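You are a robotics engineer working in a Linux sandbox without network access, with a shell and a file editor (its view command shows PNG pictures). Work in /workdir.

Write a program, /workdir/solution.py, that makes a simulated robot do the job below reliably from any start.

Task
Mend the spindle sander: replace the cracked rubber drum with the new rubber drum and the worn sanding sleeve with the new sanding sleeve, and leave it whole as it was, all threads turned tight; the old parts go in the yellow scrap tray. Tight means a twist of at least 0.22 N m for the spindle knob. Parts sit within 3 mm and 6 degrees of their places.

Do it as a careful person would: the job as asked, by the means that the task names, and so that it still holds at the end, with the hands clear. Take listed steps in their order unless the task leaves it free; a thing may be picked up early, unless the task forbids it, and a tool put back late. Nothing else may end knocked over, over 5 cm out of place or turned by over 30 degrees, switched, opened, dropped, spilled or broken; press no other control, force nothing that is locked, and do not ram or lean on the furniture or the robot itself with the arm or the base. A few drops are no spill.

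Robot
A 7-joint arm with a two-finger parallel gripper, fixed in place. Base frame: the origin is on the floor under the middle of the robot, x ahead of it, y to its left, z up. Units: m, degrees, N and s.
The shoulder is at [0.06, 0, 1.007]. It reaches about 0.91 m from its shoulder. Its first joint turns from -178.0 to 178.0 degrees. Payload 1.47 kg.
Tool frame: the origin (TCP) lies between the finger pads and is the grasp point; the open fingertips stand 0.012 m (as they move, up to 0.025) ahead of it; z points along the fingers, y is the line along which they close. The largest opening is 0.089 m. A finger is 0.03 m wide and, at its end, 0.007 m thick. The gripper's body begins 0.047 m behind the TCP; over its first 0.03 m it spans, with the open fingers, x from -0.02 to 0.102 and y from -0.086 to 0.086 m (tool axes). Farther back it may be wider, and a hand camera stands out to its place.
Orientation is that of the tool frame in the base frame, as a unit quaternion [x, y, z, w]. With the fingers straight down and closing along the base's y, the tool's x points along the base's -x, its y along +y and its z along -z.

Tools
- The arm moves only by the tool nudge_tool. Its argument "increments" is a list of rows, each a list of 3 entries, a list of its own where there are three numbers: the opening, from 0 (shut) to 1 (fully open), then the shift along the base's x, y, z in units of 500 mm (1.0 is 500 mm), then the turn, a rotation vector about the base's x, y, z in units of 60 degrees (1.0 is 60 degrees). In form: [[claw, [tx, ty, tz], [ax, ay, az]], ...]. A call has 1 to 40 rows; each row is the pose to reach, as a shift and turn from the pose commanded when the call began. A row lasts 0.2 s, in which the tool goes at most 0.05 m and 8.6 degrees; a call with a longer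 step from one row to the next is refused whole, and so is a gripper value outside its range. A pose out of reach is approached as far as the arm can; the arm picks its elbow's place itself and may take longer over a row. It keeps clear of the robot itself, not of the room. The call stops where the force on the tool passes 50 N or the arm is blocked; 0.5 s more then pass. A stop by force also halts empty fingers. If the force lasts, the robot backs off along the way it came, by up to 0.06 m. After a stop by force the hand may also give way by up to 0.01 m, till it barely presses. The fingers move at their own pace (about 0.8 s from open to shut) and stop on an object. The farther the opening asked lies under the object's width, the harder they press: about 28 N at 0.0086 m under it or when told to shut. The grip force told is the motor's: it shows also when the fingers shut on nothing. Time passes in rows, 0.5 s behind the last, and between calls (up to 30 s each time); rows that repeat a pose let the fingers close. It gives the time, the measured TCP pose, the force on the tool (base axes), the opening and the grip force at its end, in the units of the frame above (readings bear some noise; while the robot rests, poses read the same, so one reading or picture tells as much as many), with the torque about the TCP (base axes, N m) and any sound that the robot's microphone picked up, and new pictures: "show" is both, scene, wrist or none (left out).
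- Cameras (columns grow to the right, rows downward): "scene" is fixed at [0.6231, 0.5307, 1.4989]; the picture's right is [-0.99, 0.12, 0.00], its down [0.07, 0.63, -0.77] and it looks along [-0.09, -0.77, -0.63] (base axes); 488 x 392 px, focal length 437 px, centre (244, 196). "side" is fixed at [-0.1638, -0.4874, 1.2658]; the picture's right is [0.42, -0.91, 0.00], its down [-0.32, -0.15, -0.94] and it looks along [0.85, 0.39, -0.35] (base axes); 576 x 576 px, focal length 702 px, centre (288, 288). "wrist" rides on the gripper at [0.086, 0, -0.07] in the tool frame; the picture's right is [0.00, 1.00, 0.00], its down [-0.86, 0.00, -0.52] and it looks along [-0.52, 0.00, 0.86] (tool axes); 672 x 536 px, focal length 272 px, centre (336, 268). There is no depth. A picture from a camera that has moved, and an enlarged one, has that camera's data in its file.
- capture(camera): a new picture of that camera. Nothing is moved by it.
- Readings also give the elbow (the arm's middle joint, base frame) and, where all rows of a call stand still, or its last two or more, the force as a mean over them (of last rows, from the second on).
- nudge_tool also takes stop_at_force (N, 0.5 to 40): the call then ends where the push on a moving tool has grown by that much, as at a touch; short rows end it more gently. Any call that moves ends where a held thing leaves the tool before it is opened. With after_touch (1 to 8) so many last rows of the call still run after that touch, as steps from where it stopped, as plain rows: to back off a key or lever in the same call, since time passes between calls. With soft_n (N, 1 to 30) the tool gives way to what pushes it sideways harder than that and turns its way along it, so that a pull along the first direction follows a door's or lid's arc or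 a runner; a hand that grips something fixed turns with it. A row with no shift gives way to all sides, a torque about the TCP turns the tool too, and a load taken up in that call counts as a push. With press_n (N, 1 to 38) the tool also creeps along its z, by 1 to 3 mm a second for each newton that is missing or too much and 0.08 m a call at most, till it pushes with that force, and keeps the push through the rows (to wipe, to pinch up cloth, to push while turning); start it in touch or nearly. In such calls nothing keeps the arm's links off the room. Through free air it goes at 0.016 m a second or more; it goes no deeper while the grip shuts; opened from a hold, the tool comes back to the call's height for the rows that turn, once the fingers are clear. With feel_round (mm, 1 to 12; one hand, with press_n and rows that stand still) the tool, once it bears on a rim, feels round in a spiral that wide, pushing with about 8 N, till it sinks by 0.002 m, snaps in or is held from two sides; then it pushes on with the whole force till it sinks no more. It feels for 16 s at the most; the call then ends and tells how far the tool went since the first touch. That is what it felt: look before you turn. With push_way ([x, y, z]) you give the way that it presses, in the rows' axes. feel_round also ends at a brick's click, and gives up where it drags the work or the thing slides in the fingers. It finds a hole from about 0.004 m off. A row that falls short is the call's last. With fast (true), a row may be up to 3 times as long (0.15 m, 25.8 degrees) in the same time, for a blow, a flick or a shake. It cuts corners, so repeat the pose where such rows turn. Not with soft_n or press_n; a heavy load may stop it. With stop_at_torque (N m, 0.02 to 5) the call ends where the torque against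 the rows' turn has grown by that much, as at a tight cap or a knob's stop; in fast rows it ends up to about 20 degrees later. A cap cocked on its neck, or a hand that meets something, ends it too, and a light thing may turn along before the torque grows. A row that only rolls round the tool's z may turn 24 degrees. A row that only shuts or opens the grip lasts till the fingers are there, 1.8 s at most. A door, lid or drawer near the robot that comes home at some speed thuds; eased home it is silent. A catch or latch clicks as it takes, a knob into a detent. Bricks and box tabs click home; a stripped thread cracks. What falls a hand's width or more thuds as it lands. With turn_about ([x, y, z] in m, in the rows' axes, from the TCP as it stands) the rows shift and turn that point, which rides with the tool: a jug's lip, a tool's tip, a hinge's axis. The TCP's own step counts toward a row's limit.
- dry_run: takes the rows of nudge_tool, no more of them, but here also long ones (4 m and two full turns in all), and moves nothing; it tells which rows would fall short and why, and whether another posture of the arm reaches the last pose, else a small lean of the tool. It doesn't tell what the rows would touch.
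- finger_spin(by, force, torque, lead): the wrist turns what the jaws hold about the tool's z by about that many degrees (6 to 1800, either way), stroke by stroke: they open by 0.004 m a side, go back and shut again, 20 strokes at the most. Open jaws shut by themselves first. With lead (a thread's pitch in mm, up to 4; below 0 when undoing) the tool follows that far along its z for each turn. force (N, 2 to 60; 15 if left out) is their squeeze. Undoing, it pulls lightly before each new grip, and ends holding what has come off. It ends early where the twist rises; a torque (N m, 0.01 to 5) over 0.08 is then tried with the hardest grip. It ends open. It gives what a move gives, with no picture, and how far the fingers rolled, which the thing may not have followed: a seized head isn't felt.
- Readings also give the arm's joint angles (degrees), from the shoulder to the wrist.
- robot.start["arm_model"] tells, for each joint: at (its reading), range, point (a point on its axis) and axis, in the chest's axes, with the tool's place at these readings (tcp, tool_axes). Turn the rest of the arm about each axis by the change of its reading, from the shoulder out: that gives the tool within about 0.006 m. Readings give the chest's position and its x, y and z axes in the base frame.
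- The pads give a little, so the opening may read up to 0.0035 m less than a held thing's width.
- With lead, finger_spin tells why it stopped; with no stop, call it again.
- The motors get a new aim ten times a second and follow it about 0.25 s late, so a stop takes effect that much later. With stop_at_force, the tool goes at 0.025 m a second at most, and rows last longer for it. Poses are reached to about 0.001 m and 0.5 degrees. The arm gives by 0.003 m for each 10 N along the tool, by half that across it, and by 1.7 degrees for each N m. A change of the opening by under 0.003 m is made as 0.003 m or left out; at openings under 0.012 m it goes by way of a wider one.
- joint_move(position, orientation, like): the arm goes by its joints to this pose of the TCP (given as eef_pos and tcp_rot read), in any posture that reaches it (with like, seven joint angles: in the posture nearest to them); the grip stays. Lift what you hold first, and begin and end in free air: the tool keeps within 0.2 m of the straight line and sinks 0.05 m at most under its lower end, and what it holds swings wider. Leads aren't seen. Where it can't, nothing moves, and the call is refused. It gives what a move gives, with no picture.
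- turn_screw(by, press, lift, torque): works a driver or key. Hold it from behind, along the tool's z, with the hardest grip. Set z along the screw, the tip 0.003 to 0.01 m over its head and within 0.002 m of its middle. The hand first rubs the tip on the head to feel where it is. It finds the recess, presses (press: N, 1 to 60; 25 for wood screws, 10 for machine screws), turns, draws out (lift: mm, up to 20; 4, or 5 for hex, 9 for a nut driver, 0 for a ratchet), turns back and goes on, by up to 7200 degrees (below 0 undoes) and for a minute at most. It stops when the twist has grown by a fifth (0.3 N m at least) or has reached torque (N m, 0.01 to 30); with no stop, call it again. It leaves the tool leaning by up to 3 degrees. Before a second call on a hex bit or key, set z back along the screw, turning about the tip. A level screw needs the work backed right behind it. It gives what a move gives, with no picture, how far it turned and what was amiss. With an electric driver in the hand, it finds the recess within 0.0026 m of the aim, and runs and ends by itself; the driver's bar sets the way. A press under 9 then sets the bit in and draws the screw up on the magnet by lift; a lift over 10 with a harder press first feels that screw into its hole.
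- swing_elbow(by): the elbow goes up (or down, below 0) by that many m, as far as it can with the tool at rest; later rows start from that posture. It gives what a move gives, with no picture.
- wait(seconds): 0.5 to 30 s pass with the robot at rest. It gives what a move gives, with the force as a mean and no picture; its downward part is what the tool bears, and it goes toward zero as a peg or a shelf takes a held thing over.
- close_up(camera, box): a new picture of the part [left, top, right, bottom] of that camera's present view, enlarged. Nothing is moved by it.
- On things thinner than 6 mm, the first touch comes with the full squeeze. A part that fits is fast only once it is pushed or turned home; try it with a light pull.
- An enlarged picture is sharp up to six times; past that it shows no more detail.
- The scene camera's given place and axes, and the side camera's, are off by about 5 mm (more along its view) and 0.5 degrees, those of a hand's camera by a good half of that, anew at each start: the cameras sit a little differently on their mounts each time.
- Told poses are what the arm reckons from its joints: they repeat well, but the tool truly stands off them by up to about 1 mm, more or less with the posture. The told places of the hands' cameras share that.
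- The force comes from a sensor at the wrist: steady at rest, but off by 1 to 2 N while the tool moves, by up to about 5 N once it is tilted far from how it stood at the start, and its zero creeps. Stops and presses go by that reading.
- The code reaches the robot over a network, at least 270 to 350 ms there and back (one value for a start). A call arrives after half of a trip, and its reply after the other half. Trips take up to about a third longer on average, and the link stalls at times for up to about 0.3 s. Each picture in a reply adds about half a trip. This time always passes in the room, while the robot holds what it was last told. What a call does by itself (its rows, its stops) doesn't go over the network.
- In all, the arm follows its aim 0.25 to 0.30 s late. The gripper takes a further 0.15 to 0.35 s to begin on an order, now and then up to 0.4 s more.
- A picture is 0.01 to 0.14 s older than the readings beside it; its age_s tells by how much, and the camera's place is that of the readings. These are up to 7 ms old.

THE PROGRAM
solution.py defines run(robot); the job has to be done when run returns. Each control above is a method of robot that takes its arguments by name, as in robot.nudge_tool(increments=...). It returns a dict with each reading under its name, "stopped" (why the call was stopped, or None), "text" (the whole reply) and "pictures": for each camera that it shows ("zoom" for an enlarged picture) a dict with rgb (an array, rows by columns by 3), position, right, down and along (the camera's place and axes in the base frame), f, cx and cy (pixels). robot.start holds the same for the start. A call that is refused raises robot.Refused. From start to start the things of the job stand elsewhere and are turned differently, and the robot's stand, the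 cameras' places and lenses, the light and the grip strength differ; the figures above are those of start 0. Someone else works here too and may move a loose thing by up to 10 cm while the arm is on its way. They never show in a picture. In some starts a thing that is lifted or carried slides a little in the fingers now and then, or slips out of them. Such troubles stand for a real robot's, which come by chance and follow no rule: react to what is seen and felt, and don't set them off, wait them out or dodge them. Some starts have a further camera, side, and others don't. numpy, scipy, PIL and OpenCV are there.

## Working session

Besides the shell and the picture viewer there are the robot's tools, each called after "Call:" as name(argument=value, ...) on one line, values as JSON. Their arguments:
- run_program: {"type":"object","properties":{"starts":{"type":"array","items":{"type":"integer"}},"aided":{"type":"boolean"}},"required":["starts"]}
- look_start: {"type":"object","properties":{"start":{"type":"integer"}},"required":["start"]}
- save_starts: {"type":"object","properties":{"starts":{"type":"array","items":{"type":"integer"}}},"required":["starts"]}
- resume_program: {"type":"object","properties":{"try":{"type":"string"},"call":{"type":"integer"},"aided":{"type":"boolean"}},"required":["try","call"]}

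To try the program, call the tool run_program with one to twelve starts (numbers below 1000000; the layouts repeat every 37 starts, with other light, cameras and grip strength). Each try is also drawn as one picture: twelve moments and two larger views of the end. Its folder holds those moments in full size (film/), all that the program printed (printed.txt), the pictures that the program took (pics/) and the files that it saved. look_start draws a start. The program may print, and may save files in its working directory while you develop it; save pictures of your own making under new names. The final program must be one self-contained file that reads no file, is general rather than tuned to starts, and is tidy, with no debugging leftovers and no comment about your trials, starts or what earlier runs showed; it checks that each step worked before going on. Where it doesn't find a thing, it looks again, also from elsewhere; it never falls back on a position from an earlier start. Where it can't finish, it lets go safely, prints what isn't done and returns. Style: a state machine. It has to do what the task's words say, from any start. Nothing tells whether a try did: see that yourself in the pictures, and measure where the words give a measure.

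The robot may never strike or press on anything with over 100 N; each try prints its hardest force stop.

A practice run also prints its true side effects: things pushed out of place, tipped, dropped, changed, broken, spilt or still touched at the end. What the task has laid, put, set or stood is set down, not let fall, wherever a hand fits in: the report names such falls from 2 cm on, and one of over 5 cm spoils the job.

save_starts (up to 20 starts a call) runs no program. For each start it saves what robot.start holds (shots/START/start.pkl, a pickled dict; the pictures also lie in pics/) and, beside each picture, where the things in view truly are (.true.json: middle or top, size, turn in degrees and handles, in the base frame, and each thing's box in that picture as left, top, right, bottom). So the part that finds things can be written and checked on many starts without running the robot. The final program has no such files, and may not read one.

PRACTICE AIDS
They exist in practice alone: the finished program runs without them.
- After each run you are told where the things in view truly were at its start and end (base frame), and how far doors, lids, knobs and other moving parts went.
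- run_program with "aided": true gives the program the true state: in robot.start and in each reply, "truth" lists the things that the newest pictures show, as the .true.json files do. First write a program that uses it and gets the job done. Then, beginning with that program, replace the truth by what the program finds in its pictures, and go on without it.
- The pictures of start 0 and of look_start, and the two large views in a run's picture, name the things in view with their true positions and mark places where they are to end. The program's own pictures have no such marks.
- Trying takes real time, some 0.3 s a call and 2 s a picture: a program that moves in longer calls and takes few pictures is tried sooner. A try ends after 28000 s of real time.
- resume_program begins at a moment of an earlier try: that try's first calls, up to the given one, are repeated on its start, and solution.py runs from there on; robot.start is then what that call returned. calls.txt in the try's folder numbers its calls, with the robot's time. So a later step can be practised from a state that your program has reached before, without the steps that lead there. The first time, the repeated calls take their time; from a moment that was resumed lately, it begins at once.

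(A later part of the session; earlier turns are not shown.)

```bash
cd /workdir && cat src/40_bench.py
```

```text
# ---------------------------------------------------------------------------
# The bench: where things are, and where the hand has room
# ---------------------------------------------------------------------------

@dataclass
class Block:
    """A box, widened by `radius` round its third axis. The hand likes to keep `room` from it."""
    centre: np.ndarray
    axes: np.ndarray
    half: tuple
    radius: float = 0.0
    room: float = 0.012

    @classmethod
    def upright(cls, pose, along, across, heights, **more):
        """The box with these ranges along, across and above a pose."""
        ranges = np.array([along, across, heights])
        axes = np.array([level(pose.spin), level(pose.spin + 90.0), UP])
        return cls(pose.offset(*ranges.mean(axis=1)), axes, np.ptp(ranges, axis=1) / 2, **more)

    @property
    def corners(self):
        return self.centre + grid(*[(-half, half) for half in self.half]) @ self.axes

    def distance(self, points):
        beyond = np.maximum(abs((points - self.centre) @ self.axes.T) - self.half, 0.0)
        return np.hypot(np.maximum(np.hypot(beyond[..., 0], beyond[..., 1]) - self.radius, 0.0), beyond[..., 2])

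    def hides(self, eye, points):
        """Which of the points lie in the block or behind it, for this eye."""
        half = self.half + 0.9 * self.radius * (EAST + NORTH)
        start, run = self.axes @ (eye - self.centre), (points - eye) @ self.axes.T + 1e-9
        enters, leaves = np.sort([(-half - start) / run, (half - start) / run], axis=0)
        return np.maximum(enters.max(axis=-1), 0.0) < np.minimum(leaves.min(axis=-1), 1.0)


def clearance(blocks, points):
    return np.min([block.distance(points) for block in blocks], axis=0)


def crowding(blocks, points):
    """0 where the points have all the room they like, infinite where they touch a block."""
    shares = np.array([block.distance(points).min() / block.room for block in blocks])
    return np.inf if shares.min() < 0.1 else float(np.sum(np.maximum(1.0 - shares, 0.0) ** 2))


class Bench:
    """What is known of the things on the bench. The sander's pose is that of its plate: it runs along
    the bench, and across it leads away from the robot."""

    def __init__(self, sander):
        self.sander = sander
        self.leaflet = None
        self.tray = None
        self.parts = {name: self.seat(name) for name in (OLD_DRUM, OLD_SLEEVE, FLANGE, SPACER, KNOB)}

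    @property
    def top(self):
        return self.sander.centre[2] - SANDER_HEIGHT

    @property
    def stud_top(self):
        return self.sander.centre[2] + STUD_TOP

    def seat(self, name):
        shape = SHAPES[name]
        return Pose(self.sander.offset(0.0, 0.0, shape.seat + shape.height / 2))

    def on_spindle(self, pose):
        return bool(level_gap(pose.centre, self.sander.centre) < 0.016 and pose.centre[2] > self.sander.centre[2])

    @staticmethod
    def over(pose, panel, points, margin=0.0):
        """Which points lie over a level panel, at least the margin inside its edge."""
        away = points - pose.centre
        return ((abs(away @ level(pose.spin)) < panel.length / 2 - margin)
                & (abs(away @ level(pose.spin + 90.0)) < panel.width / 2 - margin))

    def in_tray(self, pose):
        return bool(self.tray and self.over(self.tray, TRAY, pose.centre, 0.008))

    def floor(self, points):
        """The height of what a thing would rest on at these points."""
        plate = self.sander.centre[2]
        on_plate = self.over(self.sander, PLATE, points, -0.005) & (points[..., 2] > plate - 0.005)
        on_tray = self.over(self.tray, TRAY, points) if self.tray else False
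        return np.where(on_plate, plate, self.top + TRAY_FLOOR * on_tray)

    def resting(self, name, point, axis=UP):
        return Pose(at_height(point, self.floor(point) + SHAPES[name].underside(axis)), axis)

    def crest(self, pose):
        """The height up to which loose things may stand round this place."""
        if self.on_spindle(pose):
            return self.stud_top
        return self.sander.centre[2] + 0.024 if self.floor(pose.centre) > self.top + 0.01 else self.top + 0.064

    def casing(self):
        plate = Block.upright(self.sander, (-0.09, 0.09), (-0.08, 0.08), (-0.014, 0.0), room=0.003)
        return [plate] + [Block.upright(self.sander, *ranges) for ranges in SANDER_BOXES]

    def fixtures(self):
        """The sander, the bench's top, the wall behind it and the leaflet."""
        sander, down = self.sander, -SANDER_HEIGHT
        blocks = self.casing() + [Block.upright(sander, (-2.0, 2.0), (-2.0, 2.0), (-1.0, down), room=0.002),
                                  Block.upright(sander, (-2.0, 2.0), (0.32, 1.0), (down, 1.0), room=0.02)]
        leaflet, half = self.leaflet, LEAFLET.length / 2
        if not leaflet:
            leaflet, half = Pose(sander.offset(0.0, 0.15, down + 0.132), spin=sander.spin), 1.0
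        along = level(leaflet.spin)
        rising = Rot.from_rotvec(LEAFLET.slope * along, degrees=True).apply(level(leaflet.spin + 90.0))
        face = np.cross(along, rising)
        return blocks + [Block(leaflet.centre - 0.1 * face, np.array([along, rising, face]),
                               (half, LEAFLET.width / 2, 0.1), room=0.025)]

    def blocks(self, without=()):
        """Everything that the hand must keep clear of."""
        blocks = self.fixtures()
        blocks.append(Block.upright(self.sander, (0.0, 0.0), (0.0, 0.0), (0.0, STUD_TOP),
                                    radius=SHAFT_RADIUS, room=0.005))
        if self.tray:
            x, y, down = TRAY.length / 2, TRAY.width / 2, (-TRAY_RIM, 0.0)
            for s in (-1, 1):
                blocks.append(Block.upright(self.tray, (s * x, s * x), (-y, y), down, radius=0.002, room=0.006))
                blocks.append(Block.upright(self.tray, (-x, x), (s * y, s * y), down, radius=0.002, room=0.006))
        for name, pose in self.parts.items():
            if name not in without:
                shape, axes = SHAPES[name], turn_between(UP, pose.axis).as_matrix().T
                blocks.append(Block(pose.centre, axes, (0.0, 0.0, shape.height / 2), shape.radius + shape.lobe))
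        return blocks

    def in_sight(self, eye, name, points, blocks=None):
        """Which points of a loose part the other things leave free for this eye."""
        return ~np.any([block.hides(eye, points) for block in blocks or self.blocks(without=[name])], axis=0)

    def hidden_share(self, eye, name, pose, blocks=None):
        points = pose.centre + 0.8 * (SHAPES[name].surface(pose)[::2] - pose.centre)
        return 1.0 - np.mean(self.in_sight(eye, name, points, blocks))

    def spare_places(self, name):
        """Points on the plate and beside the sander where a part can wait, well away from the others."""
        corners = grid([-0.064, 0.064], [-0.052, 0.052])
        beside = grid([-0.18, 0.18], [-0.13, -0.065, 0.0, 0.065])
        points = [self.sander.offset(*point) for point in np.vstack([corners, beside, [0.0, -0.15]])]
        others = [pose.centre for other, pose in self.parts.items() if other != name and not self.on_spindle(pose)]
        return [at_height(point, self.floor(point)) for point in points
                if all(level_gap(point, other) >= 0.08 for other in others)
                and not (self.tray and self.floor(point) < self.top + 0.01 and self.over(self.tray, TRAY, point, -0.04))]

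    def tray_places(self):
        return [self.tray.offset(*point, TRAY_FLOOR - TRAY_RIM)
                for point in grid([0.0, -0.02, 0.02], [-0.034, 0.0, 0.034])]


class Goal(Enum):
    ASIDE = "set aside"
    TRAY = "put in the scrap tray"
    SPINDLE = "fitted on the spindle"


@dataclass
class Choice:
    """A pose of the tool at a part that rests, and how unwelcome it is. It is false if it is impossible."""
    cost: float = np.inf
    pose: Pose = None
    tool: Tool = None

    def __lt__(self, other):
        return self.cost < other.cost

    def __bool__(self):
        return bool(self.cost < np.inf)


class Planner:
    """Chooses grips, set-downs and ways that the arm reaches and that keep clear of the bench's things.

    A part that lies is gripped with the hand leaning one way and stood up with it leaning the other."""

    HEADINGS = np.arange(-135.0, 136.0, 15.0)   # from straight away from the robot
    LEANS = (0.0, 12.0, 20.0, 28.0, 36.0, 44.0, 55.0, 62.0, -12.0, -24.0, -35.0)
    TRAVEL_ROOM = 0.012
    SKEW_COST, DETOUR_COST, FAILURE_COST, LYING_COST, UPSIDE_DOWN_COST = 0.7, 2.0, 2.5, 4.0, 8.0

    def __init__(self, arm, bench):
        self.arm, self.bench = arm, bench
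        self.failed = []    # poses of the tool that have not worked

    @staticmethod
    def grip_on(name, pose, heading, lean):
        """The tool's pose with its pads on a part, at the end that faces the hand."""
        shape, tool = SHAPES[name], Tool.facing(pose.centre, heading, lean)
        near_end = -np.sign(np.round(pose.axis @ tool.axes[2], 1)) * pose.axis * (not by_ends(tool.relate(pose)))
        tool = tool.moved((shape.grip_height + FINGERTIP - PAD - shape.height / 2) * near_end - PAD * tool.axes[2])
        return tool.kept_over(pose.centre[2] - shape.underside(pose.axis) + 0.003)

    @staticmethod
    def holding(name, choice):
        """The part's pose in the tool frame once the fingers have centred it. A tube's axis points back."""
        held, flat = choice.tool.relate(choice.pose), np.array([1.0, 0.0, 1.0])
        axis = NORTH if by_ends(held) else unit(held.axis * flat)
        return Pose(held.centre * flat, axis if SHAPES[name].lobe or axis[2] <= 0.0 else -axis, held.spin)

    def hover(self, name, choice, held=None):
        """The pose straight above, with the fingertips clear of the part, or the held part clear of all."""
        shape, crest = SHAPES[name], self.bench.crest(choice.pose)
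        if held:
            carried = choice.tool.carry(held)
            crest += max(choice.tool.lowest - carried.centre[2] + shape.underside(carried.axis), 0.0)
        else:
            crest = max(crest, choice.pose.centre[2] + shape.underside(-choice.pose.axis))
        return choice.tool.kept_over(crest + 0.013)

    def _cost(self, name, choice, held, blocks):
        """How unwelcome it is to come down from above as chosen, with the part held or with the hand empty."""
        arm, shape, pose, tool = self.arm, SHAPES[name], choice.pose, choice.tool
        above = self.hover(name, choice, held)
        if not (arm.reaches(tool) and arm.reaches(above)) or clearance(blocks, arm.wrist(tool)) < WRIST_RADIUS:
            return np.inf
        hand = tool.to_base(hand_points(shape.span(tool.relate(pose)) + SPARE_OPENING))
        points = [hand + share * (above.position - tool.position) for share in (0.0, 0.5, 1.0)]
        if held and not self.bench.on_spindle(pose):
            points.append(shape.surface(pose) + 0.003 * UP)
        cost = crowding(blocks, np.vstack(points))
        if cost < np.inf and not self.bench.on_spindle(pose):
            cost += 0.3 * self.bench.hidden_share(above.to_base(CAMERA), name, pose, blocks)
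        return (cost + 0.0004 * abs(arm.roll(tool) - arm.roll(arm.pose))
                + self.FAILURE_COST * sum(tool.is_near(failed, 0.015, 10.0) for failed in self.failed))

    def _confirmed(self, name, choice, held):
        """0 if the joints can take the chosen pose, which is in doubt only where the hand leans far."""
        upright = angle_between(choice.tool.axes[2], -UP) < 30.0
        return 0.0 if upright or self.arm.confirms(self.hover(name, choice, held), choice.tool) else np.inf

    def _best(self, name, options, held=None, onward=None):
        """The cheapest of the options, counting in the room that they have and what has to follow them.

        The costs are added one by one, always to the option that is the cheapest so far."""
        bench = self.bench
        stack = [other for other, pose in bench.parts.items() if bench.on_spindle(pose)]
        blocks = {False: bench.blocks(without=[name]), True: bench.blocks(without=[name] + stack)}
        costs = [lambda choice: self._cost(name, choice, held, blocks[bench.on_spindle(choice.pose)])]
        if onward:
            costs += [onward, lambda choice: self._confirmed(name, choice, held)]
        queue = sorted((option.cost, len(costs), index) for index, option in enumerate(options))
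        while queue and queue[0][0] < np.inf:
            cost, left, index = heapq.heappop(queue)
            if not left:
                return replace(options[index], cost=cost)
            heapq.heappush(queue, (cost + costs[-left](options[index]), left - 1, index))
        return Choice()

    def _headings(self, name, pose, lean):
        """Lying tubes are taken by their sides or their ends, and the knob across two of its flats."""
        shape, azimuth = SHAPES[name], self.arm.azimuth(pose.centre)
        if self.bench.on_spindle(pose):
            return azimuth + (self.HEADINGS if lean else np.array([-90.0, 90.0]))
        if not pose.stands:
            ends_too = shape.height > shape.width and abs(pose.tilt - 90.0) < 15.0 and abs(lean) < 30.0
            return heading_of(pose.axis) + np.arange(0.0, 360.0, 90.0 if ends_too else 180.0)
        return pose.spin + np.arange(0.0, 360.0, 60.0) if shape.lobe else azimuth + self.HEADINGS

    def _grips(self, name, pose, leans):
        """Where room is short, a part that lies may be taken askew: the fingers turn it as they close."""
        skews = [0.0] if pose.stands or SHAPES[name].lobe else [0.0, 15.0, -15.0]
        return [Choice(0.3 * bool(lean) + 0.005 * abs(lean) + self.SKEW_COST * bool(skew), pose,
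                       self.grip_on(name, pose, heading + skew, lean))
                for lean, skew in grid(leans, skews) for heading in self._headings(name, pose, lean)]

    def grip(self, name, pose, goal):
        """The grip on a part that brings it best towards its goal."""
        known = {}

        def onward(choice):
            held = self.holding(name, choice)
            key = tuple(np.round(np.r_[held.axis, 50.0 * held.centre], 1))
            if key not in known:
                known[key] = self.set_down(name, held, goal).cost
            return known[key]

        return self._best(name, self._grips(name, pose, self.LEANS), onward=onward)

    def _set_downs(self, name, held, point, cost, lying_cost):
        """The ways to set the held part down on a point: upright, or at more cost lying or upside down."""
        angle = 90.0 if by_ends(held) else np.degrees(np.arctan2(held.axis[0], -held.axis[2]))
        stances = {0.0: 0.0, 90.0: lying_cost, -90.0: lying_cost, 180.0: self.UPSIDE_DOWN_COST}
        for tilt in [90.0] if by_ends(held) else stances:
            lean = np.clip(wrap(angle - tilt), min(self.LEANS), max(self.LEANS))
            if abs(wrap(angle - tilt) - lean) > 8.0:
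                continue
            centre = point + SHAPES[name].underside(tilted(tilt)) * UP
            square = self.bench.on_spindle(Pose(centre))
            for heading in self.arm.azimuth(point) + (np.array([-90.0, 90.0]) if square else self.HEADINGS):
                tool = Tool.facing(centre, heading, lean)
                axis = tool.axes[1] if by_ends(held) else tilted(tilt, heading)
                yield Choice(cost + stances[tilt], Pose(centre, axis, held.spin + heading),
                             tool.moved(-held.centre @ tool.axes).kept_over(point[2] + 0.002))

    def set_down(self, name, held, goal):
        """The best way on for a held part: to its goal, or to a spare place where it can be gripped anew."""
        bench, options = self.bench, []
        if goal is Goal.SPINDLE and angle_between(held.axis, -UP) < 8.0:
            options += self._set_downs(name, held, bench.sander.offset(0.0, 0.0, SHAPES[name].seat), 0.0, np.inf)
        if goal is Goal.TRAY:
            for point in bench.tray_places():
                options += self._set_downs(name, held, point, 4.0 * abs(level_gap(point, bench.tray.centre) - 0.034), 0.3)
        points = bench.spare_places(name)
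        far = [3.0 * level_gap(point, self.arm.pose.position) + level_gap(point, self.arm.shoulder) for point in points]
        for point, distance in zip(points, far):
            may_roll_off = point[2] > bench.top + 0.01
            options += self._set_downs(name, held, point, distance - min(far) + self.DETOUR_COST * (goal is not Goal.ASIDE),
                                       self.LYING_COST + may_roll_off)

        def onward(choice):
            pose = choice.pose
            if bench.on_spindle(pose) or bench.in_tray(pose):
                return 0.0
            grips = self._grips(name, pose, [0.0] if pose.tilt < 10.0 else [55.0, -35.0])
            if SHAPES[name].lobe and not pose.stands:
                grips = [grip for grip in grips if grip.tool.axes[2] @ pose.axis < 0.0]
            return 0.5 * self._best(name, grips).cost

        return self._best(name, options, held, onward)

    def viewpoint(self, name, pose, tool):
        """The tool's pose if it has a loose part in sight, or else the nearest over it that has."""
        arm, blocks = self.arm, self.bench.blocks()
        others = [arm.within_reach(Tool.facing(tool.position + rise * UP, tool.heading + turn))
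                  for rise, turn in grid([0.02, 0.06, 0.1], [0.0, 30.0, -30.0, 60.0, -60.0, 90.0, -90.0, 180.0])]
        options = [tool] + [each for each in others if arm.reaches(each) and clearance(
            blocks, each.to_base(hand_points(FULL_OPENING))).min() > self.TRAVEL_ROOM]
        return min(options, key=lambda each: max(self.bench.hidden_share(each.to_base(CAMERA), name, pose), 0.2))

    def _lowest(self, line, load, levels, is_free):
        """For each pose of a line, the lowest of the levels for a load: they rise in good time, and only once."""
        heights = []
        for tool in line:
            carried = tool.to_base(load)
            least = self.bench.crest(Pose(tool.position)) + 0.012 + tool.position[2] - carried[:, 2].min()
            heights.append(next((z for z in levels if z >= least and is_free(tool.raised_to(z))), levels[0]))
        heights = maximum_filter1d(heights, 3)
        return np.minimum(np.maximum.accumulate(heights), np.maximum.accumulate(heights[::-1])[::-1])

    def way(self, goal, load=None):
        """The corners of a way to the goal that keeps clear of everything.

        An empty hand goes up, across and down. A load is carried as low as may be, so that it can't fall far."""
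        arm, blocks = self.arm, self.bench.blocks()
        points = hand_points(arm.opening) if load is None else np.vstack([hand_points(arm.opening), load])

        def room(*tools):
            return clearance(blocks, np.vstack([tool.to_base(points) for tool in tools])).min()

        start, best, most = arm.aim, None, 0.001
        if room(start) < 0.004:
            start = max((start.moved(0.012 * step) for step in [UP, *level(np.arange(0.0, 360.0, 45.0))]), key=room)
        wanted = min(self.TRAVEL_ROOM, room(start), room(goal)) - 0.002
        low, high = sorted([start.position[2], goal.position[2]])
        lower, higher = np.arange(low, high, 0.012), high + np.r_[0.0:0.1:0.012, 0.1:0.3:0.03]
        line = [start] + arm.between(start, goal.raised_to(start.position[2]), 0.02)
        if load is None:
            levels, lowest = np.r_[higher, lower[::-1]], np.full(len(line), low)
        else:
            levels = np.r_[lower, higher]
            lowest = self._lowest(line, load, levels, lambda tool: room(tool) >= wanted)
        for heights in np.maximum(lowest, levels[:, None]):
            bends = np.flatnonzero(np.diff(heights, 2, prepend=np.inf, append=np.inf).round(4))
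            corners = [start] + [arm.within_reach(line[i].raised_to(heights[i])) for i in bends] + [goal]
            path = [tool for a, b in zip(corners, corners[1:]) for tool in arm.between(a, b, 0.01)]
            free = room(*path) if max(map(arm.overreach, path)) < 0.006 else 0.0
            if free > most:
                best, most = corners, free
                if free >= wanted:
                    break
        if best is None:
            raise Setback("there is no clear way for the hand")
        return [b for a, b in zip([arm.aim] + best, best) if b is goal or not b.is_near(a, 0.002, 0.5)]
```

```bash
cd /workdir && cat src/45_find.py
```

```text
# ---------------------------------------------------------------------------
# Finding things
# ---------------------------------------------------------------------------

# The score that a match needs:
CERTAIN = 0.48  # to end a search at once
SURE = 0.40     # to be believed where the thing is not expected
LIKELY = 0.25   # to be believed where it is
FAINT = 0.15    # to be worth a closer look
SLANT_TOLL = 0.03   # odd poses have more freedom, and have to fit that much better


def lobes(shape):
    return spinning(24.0, 12.0) if shape.lobe else []


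def find_insert(view, near, reach):
    return match([view], INSERT, Pose(near), sliding(reach, 0.005))


def find_sander(views, centre, azimuth):
    """The plate's pose round the insert, turned so that across it leads away from the robot."""
    found = match(views, PLATE, Pose(centre, spin=azimuth - 90.0), sliding(0.0, 0.001) + spinning(88.0, 2.0))
    if found.score < LIKELY:
        raise Setback("the sander's plate is not seen clearly")
    return Pose(centre, spin=found.pose.spin)


def find_leaflet(views, bench):
    sander = bench.sander
    guess = Pose(sander.offset(0.0, 0.18, 0.132 - SANDER_HEIGHT), spin=sander.spin)
    found = match(views, LEAFLET, guess, [Freedom(0.3, 0.008, shift=level(sander.spin)), Freedom(
        0.08, 0.008, shift=level(sander.spin + 90.0))] + spinning(14.0, 2.0), keep=6)
    return found.pose if found.score > LIKELY else None


def find_tray(view, bench, near, reach):
    return match([view], TRAY, Pose(at_height(near, bench.top + TRAY_RIM)), sliding(reach, 0.006) + spinning(87.0, 6.0))


def slants(tilt):
    """Whether a part with this tilt neither stands nor lies flat."""
    return 0.5 < tilt % 90.0 < 89.5


def turning(shape, pose, step):
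    """The freedoms of a resting part to turn: its lobes if it stands, its axis if it lies or leans."""
    if pose.stands:
        return lobes(shape)
    return [Freedom(90.0 if not (slants(pose.tilt) or shape.lobe) else 180.0, step, veer=1.0)]


def may_rest(view, bench, shape, places, floor):
    """Which places have this floor under them: the plate, or the bench with its top seen on opposite sides."""
    below = np.column_stack([places[:, :2], np.full(len(places), floor)])
    around = view.project(below[:, None] + (shape.radius + 0.011) * level(np.arange(0.0, 360.0, 15.0)))
    flanked = np.minimum(*np.hsplit(view.sample(view.colour("bench or tray"), around), 2)).max(axis=1) > 0.5
    return (abs(bench.floor(places) - floor) < 0.01) & (flanked | (floor > bench.top))


def sightings(view, bench, name, near, reach, tilts):
    """The places on the bench and the plate where a wide view may show a part, the likeliest first."""
    shape, found = SHAPES[name], []
    for floor, middle, extent in ((bench.top, near, reach), (bench.sander.centre[2], bench.sander.centre, 0.12)):
        def allowed(poses):
            places = poses.centre
            return (may_rest(view, bench, shape, places, floor) & (level_gap(places, near) < 1.2 * reach)
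                    & bench.in_sight(view.eye, name, places))

        for tilt in tilts:
            guess = Pose(at_height(middle, floor + shape.underside(tilted(tilt))), tilted(tilt))
            freedoms = sliding(extent, 0.25 * shape.radius) + turning(shape, guess, 15.0)
            found += matches([view], shape, guess, freedoms, allowed, keep=5)
    found.sort(reverse=True)
    return [each for i, each in enumerate(found) if each.score > FAINT
            and all(np.linalg.norm(each.pose.centre - better.pose.centre) > 0.012 for better in found[:i])]


def measure_resting(view, name, guess):
    """A close measure of a part that rests near the guess, and about as steeply."""
    shape = SHAPES[name]
    freedoms = sliding(0.012, 0.0012) + turning(shape, guess, 8.0)
    if slants(guess.tilt):
        freedoms += lobes(shape) or [Freedom(0.0, 5.0, tilt=unit(np.cross(UP, guess.axis))),
                                     Freedom(0.0, 0.005, shift=UP, toll=0.01)]
    return match([view], shape, guess, freedoms)


def measure_fallen(view, bench, name, point):
    """A close measure of a part that rests in any way on the line of sight to this point."""
    shape, best = SHAPES[name], Match()
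    for floor, tilt in grid([bench.top, bench.sander.centre[2]], shape.tilts):
        place = view.on_plane(view.project(point[None]), floor + shape.underside(tilted(tilt)))[0]
        if abs(bench.floor(place) - floor) < 0.01:
            found = measure_resting(view, name, bench.resting(name, place, tilted(tilt)))
            if (found.pose and may_rest(view, bench, shape, found.pose.centre[None], floor)[0]
                    and bench.hidden_share(view.eye, name, found.pose) < 0.6):
                best = max(best, replace(found, score=found.score - SLANT_TOLL * slants(tilt)))
    return best


def measure_on_spindle(view, name, seat):
    """A close measure of how high a part sits on the spindle."""
    shape = SHAPES[name]
    play = sliding(0.0005, 0.0005, 0.01)
    return match([view], shape, replace(seat, centre=seat.centre + 0.006 * UP),
                 [Freedom(0.012, 0.001, shift=UP)] + play + lobes(shape))


def measure_caught(view, bench, name):
    """A close measure of a part that hangs loosely anywhere on the spindle."""
    shape, seat = SHAPES[name], bench.seat(name)
    half = (STUD_TOP - shape.seat) / 2
    tipping = [Freedom(0.0, 6.0, tilt=way, toll=0.01) for way in (EAST, NORTH)]
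    found = match([view], shape, replace(seat, centre=seat.centre + half * UP), [Freedom(half, 0.002, shift=UP)]
                  + sliding(max(shape.bore - 0.004, 0.0), 0.002, 0.005) + tipping + lobes(shape))
    return Match(found.pose and replace(found.pose, axis=UP), found.score - SLANT_TOLL)


def measure_held(view, shape, guess, tool, share=1.0):
    """A close measure of a part in the fingers, where it can slide and tip between the pads."""
    across, closing, along = tool.axes
    return match([view], shape, guess,
                 [Freedom(0.012 * share, 0.0012, shift=along, toll=0.002),
                  Freedom(0.006 * share, 0.0012, shift=across, toll=0.004),
                  Freedom(0.0, 0.0008, shift=closing, toll=0.004),
                  Freedom(14.0 * share, 2.0, tilt=closing, toll=0.004)] + lobes(shape))


def unchanged_score(view, shape, pose):
    """How well the picture shows the part within a hair of this pose."""
    return match([view], shape, pose, [Freedom(0.0, 0.0002, shift=way, toll=0.01) for way in np.eye(3)], keep=1).score
```

```bash
cd /workdir && cat src/50_repair.py
```

```text
# ---------------------------------------------------------------------------
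# The job, as a state machine
# ---------------------------------------------------------------------------

class State(Enum):
    LOCATE = auto()     # find the sander
    SURVEY = auto()     # measure it, the camera and the things round it
    SEARCH = auto()     # look for the step's part
    PICK = auto()
    UNSCREW = auto()    # turn the knob off its thread
    LIFT = auto()
    PLACE = auto()
    TIGHTEN = auto()
    VERIFY = auto()     # see where the part has come to rest
    INSPECT = auto()    # see that the old parts are still in the tray
    RECOVER = auto()    # get the hand free after a setback
    GIVE_UP = auto()
    LET_GO = auto()
    RETREAT = auto()
    END = auto()


STEPS = [(KNOB, Goal.ASIDE), (SPACER, Goal.ASIDE), (FLANGE, Goal.ASIDE),
         (OLD_SLEEVE, Goal.TRAY), (OLD_DRUM, Goal.TRAY),
         (NEW_DRUM, Goal.SPINDLE), (NEW_SLEEVE, Goal.SPINDLE),
         (FLANGE, Goal.SPINDLE), (SPACER, Goal.SPINDLE), (KNOB, Goal.SPINDLE)]

WINDING_UP = {State.GIVE_UP: State.LET_GO, State.LET_GO: State.RETREAT, State.RETREAT: State.END}

# Views of the insert: the hand's heading from straight away from the robot, its lean and its distance.
SURVEY_POSES = [(-90.0, 0.0, 0.29), (-90.0, 0.0, 0.165), (-90.0, -20.0, 0.2), (0.0, 20.0, 0.19),
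                (90.0, 22.0, 0.19), (90.0, -20.0, 0.2), (90.0, 0.0, 0.165), (90.0, 0.0, 0.29)]

MOST_SETBACKS = 12      # in one step
TIGHT_TORQUE = 0.5      # N m at the wrist; the thread keeps well over the 0.22 that is asked
SEATED = 0.0025         # how far from its seat a fitted part may be found


class Repair:
    def __init__(self, robot):
        self.robot, self.arm = robot, Arm(robot)
        self.insert = self.bench = self.planner = None
        self.steps = list(STEPS)
        self.choice = None          # the grip or set-down that the hand is on its way to
        self.held = Pose(np.zeros(3), -UP)  # the pose, in the tool frame, of the part in the fingers
        self.seen = None            # and how the camera last made it out there
        self.last_seen = None       # where the step's part was last known to be
        self.false_leads = []       # and where it only seemed to be
        self.setbacks = 0
        self.inspected = False

    def run(self, state=State.LOCATE):
        while state is not State.END:
            try:
                state = getattr(self, state.name.lower())()
            except (Setback, self.robot.Refused) as setback:
                print(f"{state.name}, {self.name}: {setback}")
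                state = self.after_setback(state)

    def after_setback(self, state):
        self.setbacks += 1
        if state in WINDING_UP:
            return WINDING_UP[state]
        if self.setbacks > MOST_SETBACKS:
            return State.GIVE_UP
        return State.LOCATE if state in (State.LOCATE, State.SURVEY) else State.RECOVER

    def next_step(self):
        print(f"The {self.name} is {self.goal.value}.")
        self.steps.pop(0)
        self.setbacks, self.last_seen, self.false_leads = 0, None, []
        return State.PICK if self.steps else State.INSPECT

    @property
    def name(self):
        return self.steps[0][0] if self.steps else KNOB

    @property
    def goal(self):
        return self.steps[0][1] if self.steps else Goal.SPINDLE

    @property
    def shape(self):
        return SHAPES[self.name]

    @property
    def carried(self):
        return self.arm.pose.carry(self.held)

    # -- getting about and looking --

    def travel(self, goal):
        if not self.arm.pose.is_near(goal, 0.004, 2.0):
            load = self.shape.surface(self.held) if self.arm.holding else None
            self.arm.move(*self.planner.way(goal, load))

    def look(self):
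        view = self.arm.look()
        if self.arm.holding:
            view.hide(self.shape.surface(self.carried))
        return view

    def look_at(self, name, pose, margin=0.012):
        """An enlarged picture of a part, without what the sander hides of it."""
        points = SHAPES[name].surface(pose)
        view = self.arm.look_at(np.vstack([points + margin * way for way in np.vstack([np.eye(3), -np.eye(3)])]))
        for block in self.bench.casing():
            if block.hides(view.eye, points[block.distance(points) > 0.003]).any():
                view.hide(block.corners)
        return view

    def look_down_on(self, point, side, ahead=-0.04):
        """A wide view from above a point, with the camera to one side of the hand."""
        heading = self.arm.azimuth(point) + side
        above = at_height(point, self.bench.sander.centre[2] + 0.2) + ahead * level(heading)
        self.travel(self.arm.within_reach(Tool.facing(above, heading)))
        return self.look()

    @property
    def near_side(self):
        """The side of the hand to which the camera has the shorter way."""
        return np.copysign(90.0, -self.arm.roll(self.arm.pose))

    def viewpoints(self, first):
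        """Where to look from, and with the camera on which side, beginning over the given point."""
        others = [self.bench.sander.offset(*point) for point in grid([-0.22, 0.0, 0.2], [-0.12, 0.08])]
        points = [first] + sorted(others, key=lambda point: level_gap(point, first))
        return [(point, side) for point in points for side in (self.near_side, -self.near_side)]

    def spot(self, view, name, near, reach):
        """The best that enlarged pictures make of the places where a wide view may show a part."""
        def doubted(found):
            leads = sum(level_gap(found.pose.centre, lead) < 0.015 for lead in self.false_leads) if found.pose else 0
            return replace(found, score=found.score * 0.7 ** leads)

        best, tilts = Match(), [0.0, 90.0] if SHAPES[name].height > 0.7 * SHAPES[name].width else [0.0]
        for each in sorted(map(doubted, sightings(view, self.bench, name, near, reach, tilts)), reverse=True)[:4]:
            close_view = self.look_at(name, each.pose, 0.018)
            best = max(best, doubted(measure_fallen(close_view, self.bench, name, each.pose.centre)))
            if best.score > CERTAIN:
                break
        return best

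    def note_tray(self, view):
        """Notes where the tray now is; true if the view shows it."""
        bench = self.bench
        if not bench.tray or level_gap(bench.tray.centre, self.arm.pose.position) > 0.25:
            return False
        found = find_tray(view, bench, bench.tray.centre, 0.12)
        if found.score > SURE:
            bench.tray = found.pose
        return found.score > SURE

    def note_parts(self, view):
        """Looks for those other loose parts near the hand that the view misses at their places."""
        bench, hand = self.bench, self.arm.pose.position
        for name, shape in SHAPES.items():
            pose = bench.parts.get(name)
            missed = not pose or (level_gap(pose.centre, hand) < 0.25 and not bench.on_spindle(pose)
                                  and view.misses(shape, pose) and bench.hidden_share(view.eye, name, pose) < 0.1)
            if missed and name != self.name:
                found = self.spot(view, name, pose.centre if pose else hand, 0.14)
                if found.score > SURE:
                    bench.parts[name] = found.pose

    def look_round(self, view=None):
        """Notes what has been moved; true if the tray is seen."""
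        view = view or self.look()
        tray_seen = self.note_tray(view)
        self.note_parts(view)
        return tray_seen

    def measure(self, viewpoint):
        """Sees exactly where the step's part rests, and whether things round it have been moved."""
        pose = self.bench.parts[self.name]
        self.travel(viewpoint)
        self.look_round()
        found = measure_resting(self.look_at(self.name, pose), self.name, pose)
        if found.score < LIKELY:
            self.false_leads.append(pose.centre)
            raise Setback("it is not where it was thought to be")
        self.bench.parts[self.name] = found.pose

    def seek_tray(self):
        bench = self.bench
        for point, side in self.viewpoints(bench.tray.centre if bench.tray else bench.sander.offset(-0.2, -0.05)):
            view = self.look_down_on(point, side)
            found = find_tray(view, bench, point, 0.2)
            if found.score > SURE:
                bench.tray = found.pose
                return self.note_parts(view)
        raise Setback("the scrap tray is not to be seen")

    # -- gripping --

    def choose(self, choice, purpose):
        if not choice:
            raise Setback(f"there is no room to {purpose}")
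        self.choice = choice
        return choice

    def open_fingers(self):
        self.arm.set_opening(self.shape.span(self.held) + SPARE_OPENING)

    def shape_in_grip(self):
        share = 1.0 - self.arm.reply["opening"] / self.shape.span(self.held)
        return Squeezed(self.shape, self.arm.pose.axes[1], share) if self.shape.soft else self.shape

    def close_fingers(self):
        """Grips the part, and sees how it sits between the pads."""
        arm, width = self.arm, self.shape.span(self.held)
        arm.set_opening(width - self.shape.squeeze)
        if not arm.grips() or abs(arm.reply["opening"] - width) > 0.005:
            self.false_leads += [self.choice.pose.centre] * (arm.reply["opening"] < 0.5 * width)
            raise Setback("it is not between the fingers")
        rested = self.bench.parts.pop(self.name)
        arm.holding, self.seen, self.choice = True, self.held, None
        self.planner.failed.clear()
        found = measure_held(self.look_at(self.name, self.carried), self.shape_in_grip(), self.carried, arm.pose,
                             share=0.4 if rested.stands else 1.0)
        if found.score > LIKELY:
            self.seen = arm.pose.relate(found.pose)
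            self.held = replace(self.held, centre=self.held.centre + self.seen.centre * NORTH) if rested.stands else self.seen

    def check_grip(self):
        """Sees whether the part has slid in the fingers since the last look, and by how much."""
        tool, shape = self.arm.pose, self.shape_in_grip()
        before = tool.carry(self.seen)
        view = self.look_at(self.name, before)
        found = measure_held(view, shape, before, tool)
        if found.score < max(LIKELY, 1.4 * unchanged_score(view, shape, before)):
            return
        seen = tool.relate(found.pose)
        if np.linalg.norm(seen.centre - self.seen.centre) > 0.0015 or angle_between(seen.axis, self.seen.axis) > 3.0:
            print(f"The {self.name} has slid in the fingers.")
            self.held = Pose(self.held.centre + seen.centre - self.seen.centre,
                             turn_between(self.seen.axis, seen.axis).apply(self.held.axis), seen.spin)
            self.seen = seen

    def set_on(self, choice):
        """Lowers the part till it, or a fingertip beside it, touches down."""
        arm = self.arm
        touched = arm.probe(choice.tool.moved(-0.01 * UP), force=3.0, step=0.002)
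        if not touched or arm.pose.position[2] - choice.tool.position[2] > 0.012:
            raise Setback("it does not come to rest where it should")

    def slide_on(self, choice):
        """Lowers the part over the spindle, and feels for the way in where it catches."""
        arm = self.arm
        bottom = choice.tool.position[2] + (THREAD_RUN if self.name == KNOB else 0.0)
        for radius_mm in (0, 3, 3, 5, 0):
            arm.probe(arm.aim.raised_to(min(bottom, arm.pose.position[2]) - 0.006), force=4.0)
            if arm.pose.position[2] - bottom < SEATED:
                return
            if radius_mm:
                arm.feel_down(radius_mm)
        if arm.pose.position[2] - bottom > 0.007:
            raise Setback("it does not go down on the spindle")

    def rise(self, pose):
        """Takes the open hand up from a part."""
        self.arm.move(self.arm.within_reach(self.planner.hover(self.name, Choice(0.0, pose, self.arm.aim))), step=0.015)

    # -- states --

    def locate(self):
        arm = self.arm
        everywhere = at_height(arm.shoulder, USUAL_PLATE_HEIGHT)
        pictures = self.robot.start["pictures"]
        if self.setbacks:
            pictures = {name: self.robot.capture(camera=name)["pictures"][name] for name in pictures}
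        found = max(find_insert(View(picture), everywhere, 0.85) for picture in pictures.values())
        for turn in (0.0, 50.0, -50.0, 100.0, -100.0):
            if found.score > SURE:
                break
            arm.unfold(turn)
            found = find_insert(arm.look(), everywhere, 0.85)
        if found.score <= SURE:
            raise Setback("the sander is not to be seen")
        self.insert = found.pose.centre
        return State.SURVEY

    def survey(self):
        arm, azimuth = self.arm, self.arm.azimuth(self.insert)
        arm.unfold(azimuth)
        views = [arm.look()]
        found = find_insert(views[0], self.insert, 0.08)
        if found.score < LIKELY:
            raise Setback("the sander is not where it seemed to be")
        centre = found.pose.centre
        self.bench = bench = Bench(find_sander(views, centre, azimuth))
        self.planner = Planner(arm, bench)
        surroundings = centre + 0.044 * INSERT.CIRCLE
        close_views = [arm.look_at(surroundings)]
        for side, lean, distance in SURVEY_POSES:
            tool = Tool.facing(centre, azimuth + side, lean)
            self.travel(arm.within_reach(tool.moved(-distance * tool.axes[2])))
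            close_views.append(arm.look_at(surroundings))
            if distance > 0.25:
                views.append(arm.look())
        arm.mount, centre = calibrate(close_views, centre)
        for view in views:
            view.remount(arm.mount)

        self.bench = bench = Bench(find_sander(views, centre, azimuth))
        self.planner = Planner(arm, bench)
        bench.leaflet = find_leaflet(views, bench)
        found = max(find_tray(view, bench, centre, 0.4) for view in views)
        bench.tray = found.pose if found.score > SURE else None
        for name in (NEW_DRUM, NEW_SLEEVE):
            found = max([each for view in views for each in sightings(view, bench, name, centre, 0.35, [0.0])],
                        default=Match())
            if found.score > LIKELY:
                bench.parts[name] = found.pose
        self.setbacks = 0
        return State.PICK

    def search(self):
        """Looks from place to place, and the longer it has looked the less clear a sighting it takes."""
        bench, name, best = self.bench, self.name, Match()
        bench.parts.pop(name, None)
        first = bench.sander.offset(0.18, 0.0) if self.last_seen is None else self.last_seen
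        if level_gap(first, bench.sander.centre) < 0.06:
            self.look_round(self.look_down_on(bench.sander.centre, self.near_side, ahead=0.02))
            view = self.look_at(name, bench.seat(name), 0.04)
            best = max(measure_on_spindle(view, name, bench.seat(name)), measure_caught(view, bench, name))
        viewpoints = self.viewpoints(first)
        for needed in np.maximum(CERTAIN - 0.025 * np.arange(len(viewpoints) + 1), 0.3):
            if best.score > needed:
                bench.parts[name] = best.pose
                settled = self.goal is Goal.TRAY and bench.in_tray(best.pose) and self.setbacks > 3
                return self.next_step() if settled else State.PICK
            if viewpoints:
                point, side = viewpoints.pop(0)
                view = self.look_down_on(point, side)
                self.look_round(view)
                best = max(best, self.spot(view, name, point, 0.2))
        raise Setback("it is not to be seen")

    def pick(self):
        arm, bench, name = self.arm, self.bench, self.name
        if self.goal is Goal.TRAY and not bench.tray:
            self.seek_tray()
        if name not in bench.parts:
            return State.SEARCH
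        for looks in range(6):
            pose = bench.parts[name]
            self.last_seen = pose.centre
            choice = self.choose(self.planner.grip(name, pose, self.goal), "grip it")
            above, self.held = self.planner.hover(name, choice), self.planner.holding(name, choice)
            arm.opening = min(arm.opening, self.shape.span(self.held) + SPARE_OPENING)
            if bench.on_spindle(pose):
                break
            viewpoint = self.planner.viewpoint(name, pose, above)
            if looks and arm.pose.is_near(viewpoint, 0.004, 8.0):
                break
            self.measure(viewpoint)
        self.travel(above)
        self.open_fingers()
        arm.settle(above)
        if arm.probe(choice.tool, force=6.0, step=0.005):
            raise Setback("the fingers met something")
        arm.settle(choice.tool)
        if name == KNOB and bench.on_spindle(pose):
            return State.UNSCREW
        self.close_fingers()
        return State.LIFT

    def unscrew(self):
        arm = self.arm
        for _ in range(6):
            arm.spin(-1080.0, force=30.0, torque=1.0)
            if arm.reply["grip_force"] > 2.0 and abs(arm.reply["opening"] - self.shape.width) < 0.005:
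                self.close_fingers()
                return State.LIFT
        raise Setback("the knob does not come off")

    def lift(self):
        arm = self.arm
        above = self.planner.hover(self.name, Choice(0.0, self.carried, arm.pose), self.held)
        if not arm.pose.is_near(above, 0.002, 1.0) and arm.probe(above, force=30.0, step=0.005):
            raise Setback("it sticks")
        self.check_grip()
        return State.PLACE

    def place(self):
        arm, bench, name = self.arm, self.bench, self.name
        for looks in range(6):
            choice = self.choose(self.planner.set_down(name, self.held, self.goal), "set it down")
            above = self.planner.hover(name, choice, self.held)
            if looks and arm.pose.is_near(above, 0.004, 8.0):
                break
            self.travel(above)
            tray_seen = not bench.on_spindle(choice.pose) and self.look_round()
            if bench.in_tray(choice.pose) and not (tray_seen or looks):
                self.seek_tray()
            self.check_grip()
        self.travel(above)
        arm.settle(above)
        if bench.on_spindle(choice.pose):
            self.slide_on(choice)
        else:
            self.set_on(choice)
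        bench.parts[name], self.last_seen, self.choice = choice.pose, choice.pose.centre, None
        self.planner.failed.clear()
        self.open_fingers()
        return State.TIGHTEN if name == KNOB and bench.on_spindle(choice.pose) else State.VERIFY

    def tighten(self):
        arm = self.arm
        started = Pose(self.bench.seat(KNOB).centre + THREAD_RUN * UP)
        arm.settle(self.planner.grip_on(KNOB, started, arm.pose.heading, 0.0))
        for _ in range(5):
            if "torque" in (arm.spin(900.0, force=20.0, torque=TIGHT_TORQUE) or ""):
                return State.VERIFY
        raise Setback("the knob does not turn tight")

    def verify(self):
        bench, name = self.bench, self.name
        pose = bench.parts[name]
        self.rise(pose)
        if bench.on_spindle(pose):
            found = measure_on_spindle(self.look_at(name, pose), name, bench.seat(name))
            if found.score < LIKELY:
                raise Setback("it is not to be seen on the spindle")
            bench.parts[name] = found.pose
        else:
            self.measure(self.planner.viewpoint(name, pose, self.arm.aim))
        pose = bench.parts[name]
        reached = {Goal.ASIDE: pose.tilt < 10.0 and not bench.on_spindle(pose), Goal.TRAY: bench.in_tray(pose),
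                   Goal.SPINDLE: np.linalg.norm(pose.centre - bench.seat(name).centre) < SEATED}
        if reached[self.goal]:
            return self.next_step()
        self.setbacks += 1
        return State.PICK if self.setbacks <= MOST_SETBACKS else State.GIVE_UP

    def inspect(self):
        if not self.inspected:
            self.inspected = True
            self.seek_tray()
            self.steps = [(name, Goal.TRAY) for name in (OLD_SLEEVE, OLD_DRUM)
                          if not self.bench.in_tray(self.bench.parts[name])]
        return State.SEARCH if self.steps else State.RETREAT

    def recover(self):
        arm = self.arm
        if self.choice:
            self.planner.failed.append(self.choice.tool)
        self.choice = None
        if arm.holding:
            return State.LIFT
        if self.name not in self.bench.parts:
            self.last_seen = arm.pose.position
        self.open_fingers()
        arm.move(arm.within_reach(arm.pose.kept_over(self.bench.crest(Pose(arm.pose.position)) + 0.02)), step=0.015)
        return State.SEARCH if self.steps else State.RETREAT

    def give_up(self):
        for name, goal in self.steps:
            print(f"Not done: the {name} is not {goal.value}.")
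        if self.arm.holding:
            self.lift()
            choice = self.choose(self.planner.set_down(self.name, self.held, Goal.ASIDE), "set it down")
            self.travel(self.planner.hover(self.name, choice, self.held))
        return State.LET_GO

    def let_go(self):
        arm = self.arm
        if arm.holding:
            arm.probe(arm.aim.raised_to(self.bench.top), force=3.0)
        if self.bench:
            self.open_fingers()
            self.rise(self.carried)
        return State.RETREAT

    def retreat(self):
        arm = self.arm
        if self.bench:
            azimuth = arm.azimuth(self.bench.sander.centre)
            self.travel(Tool.facing(arm.shoulder + 0.4 * level(azimuth) + 0.12 * UP, azimuth + self.near_side))
        return State.END


def run(robot):
    Repair(robot).run()
```

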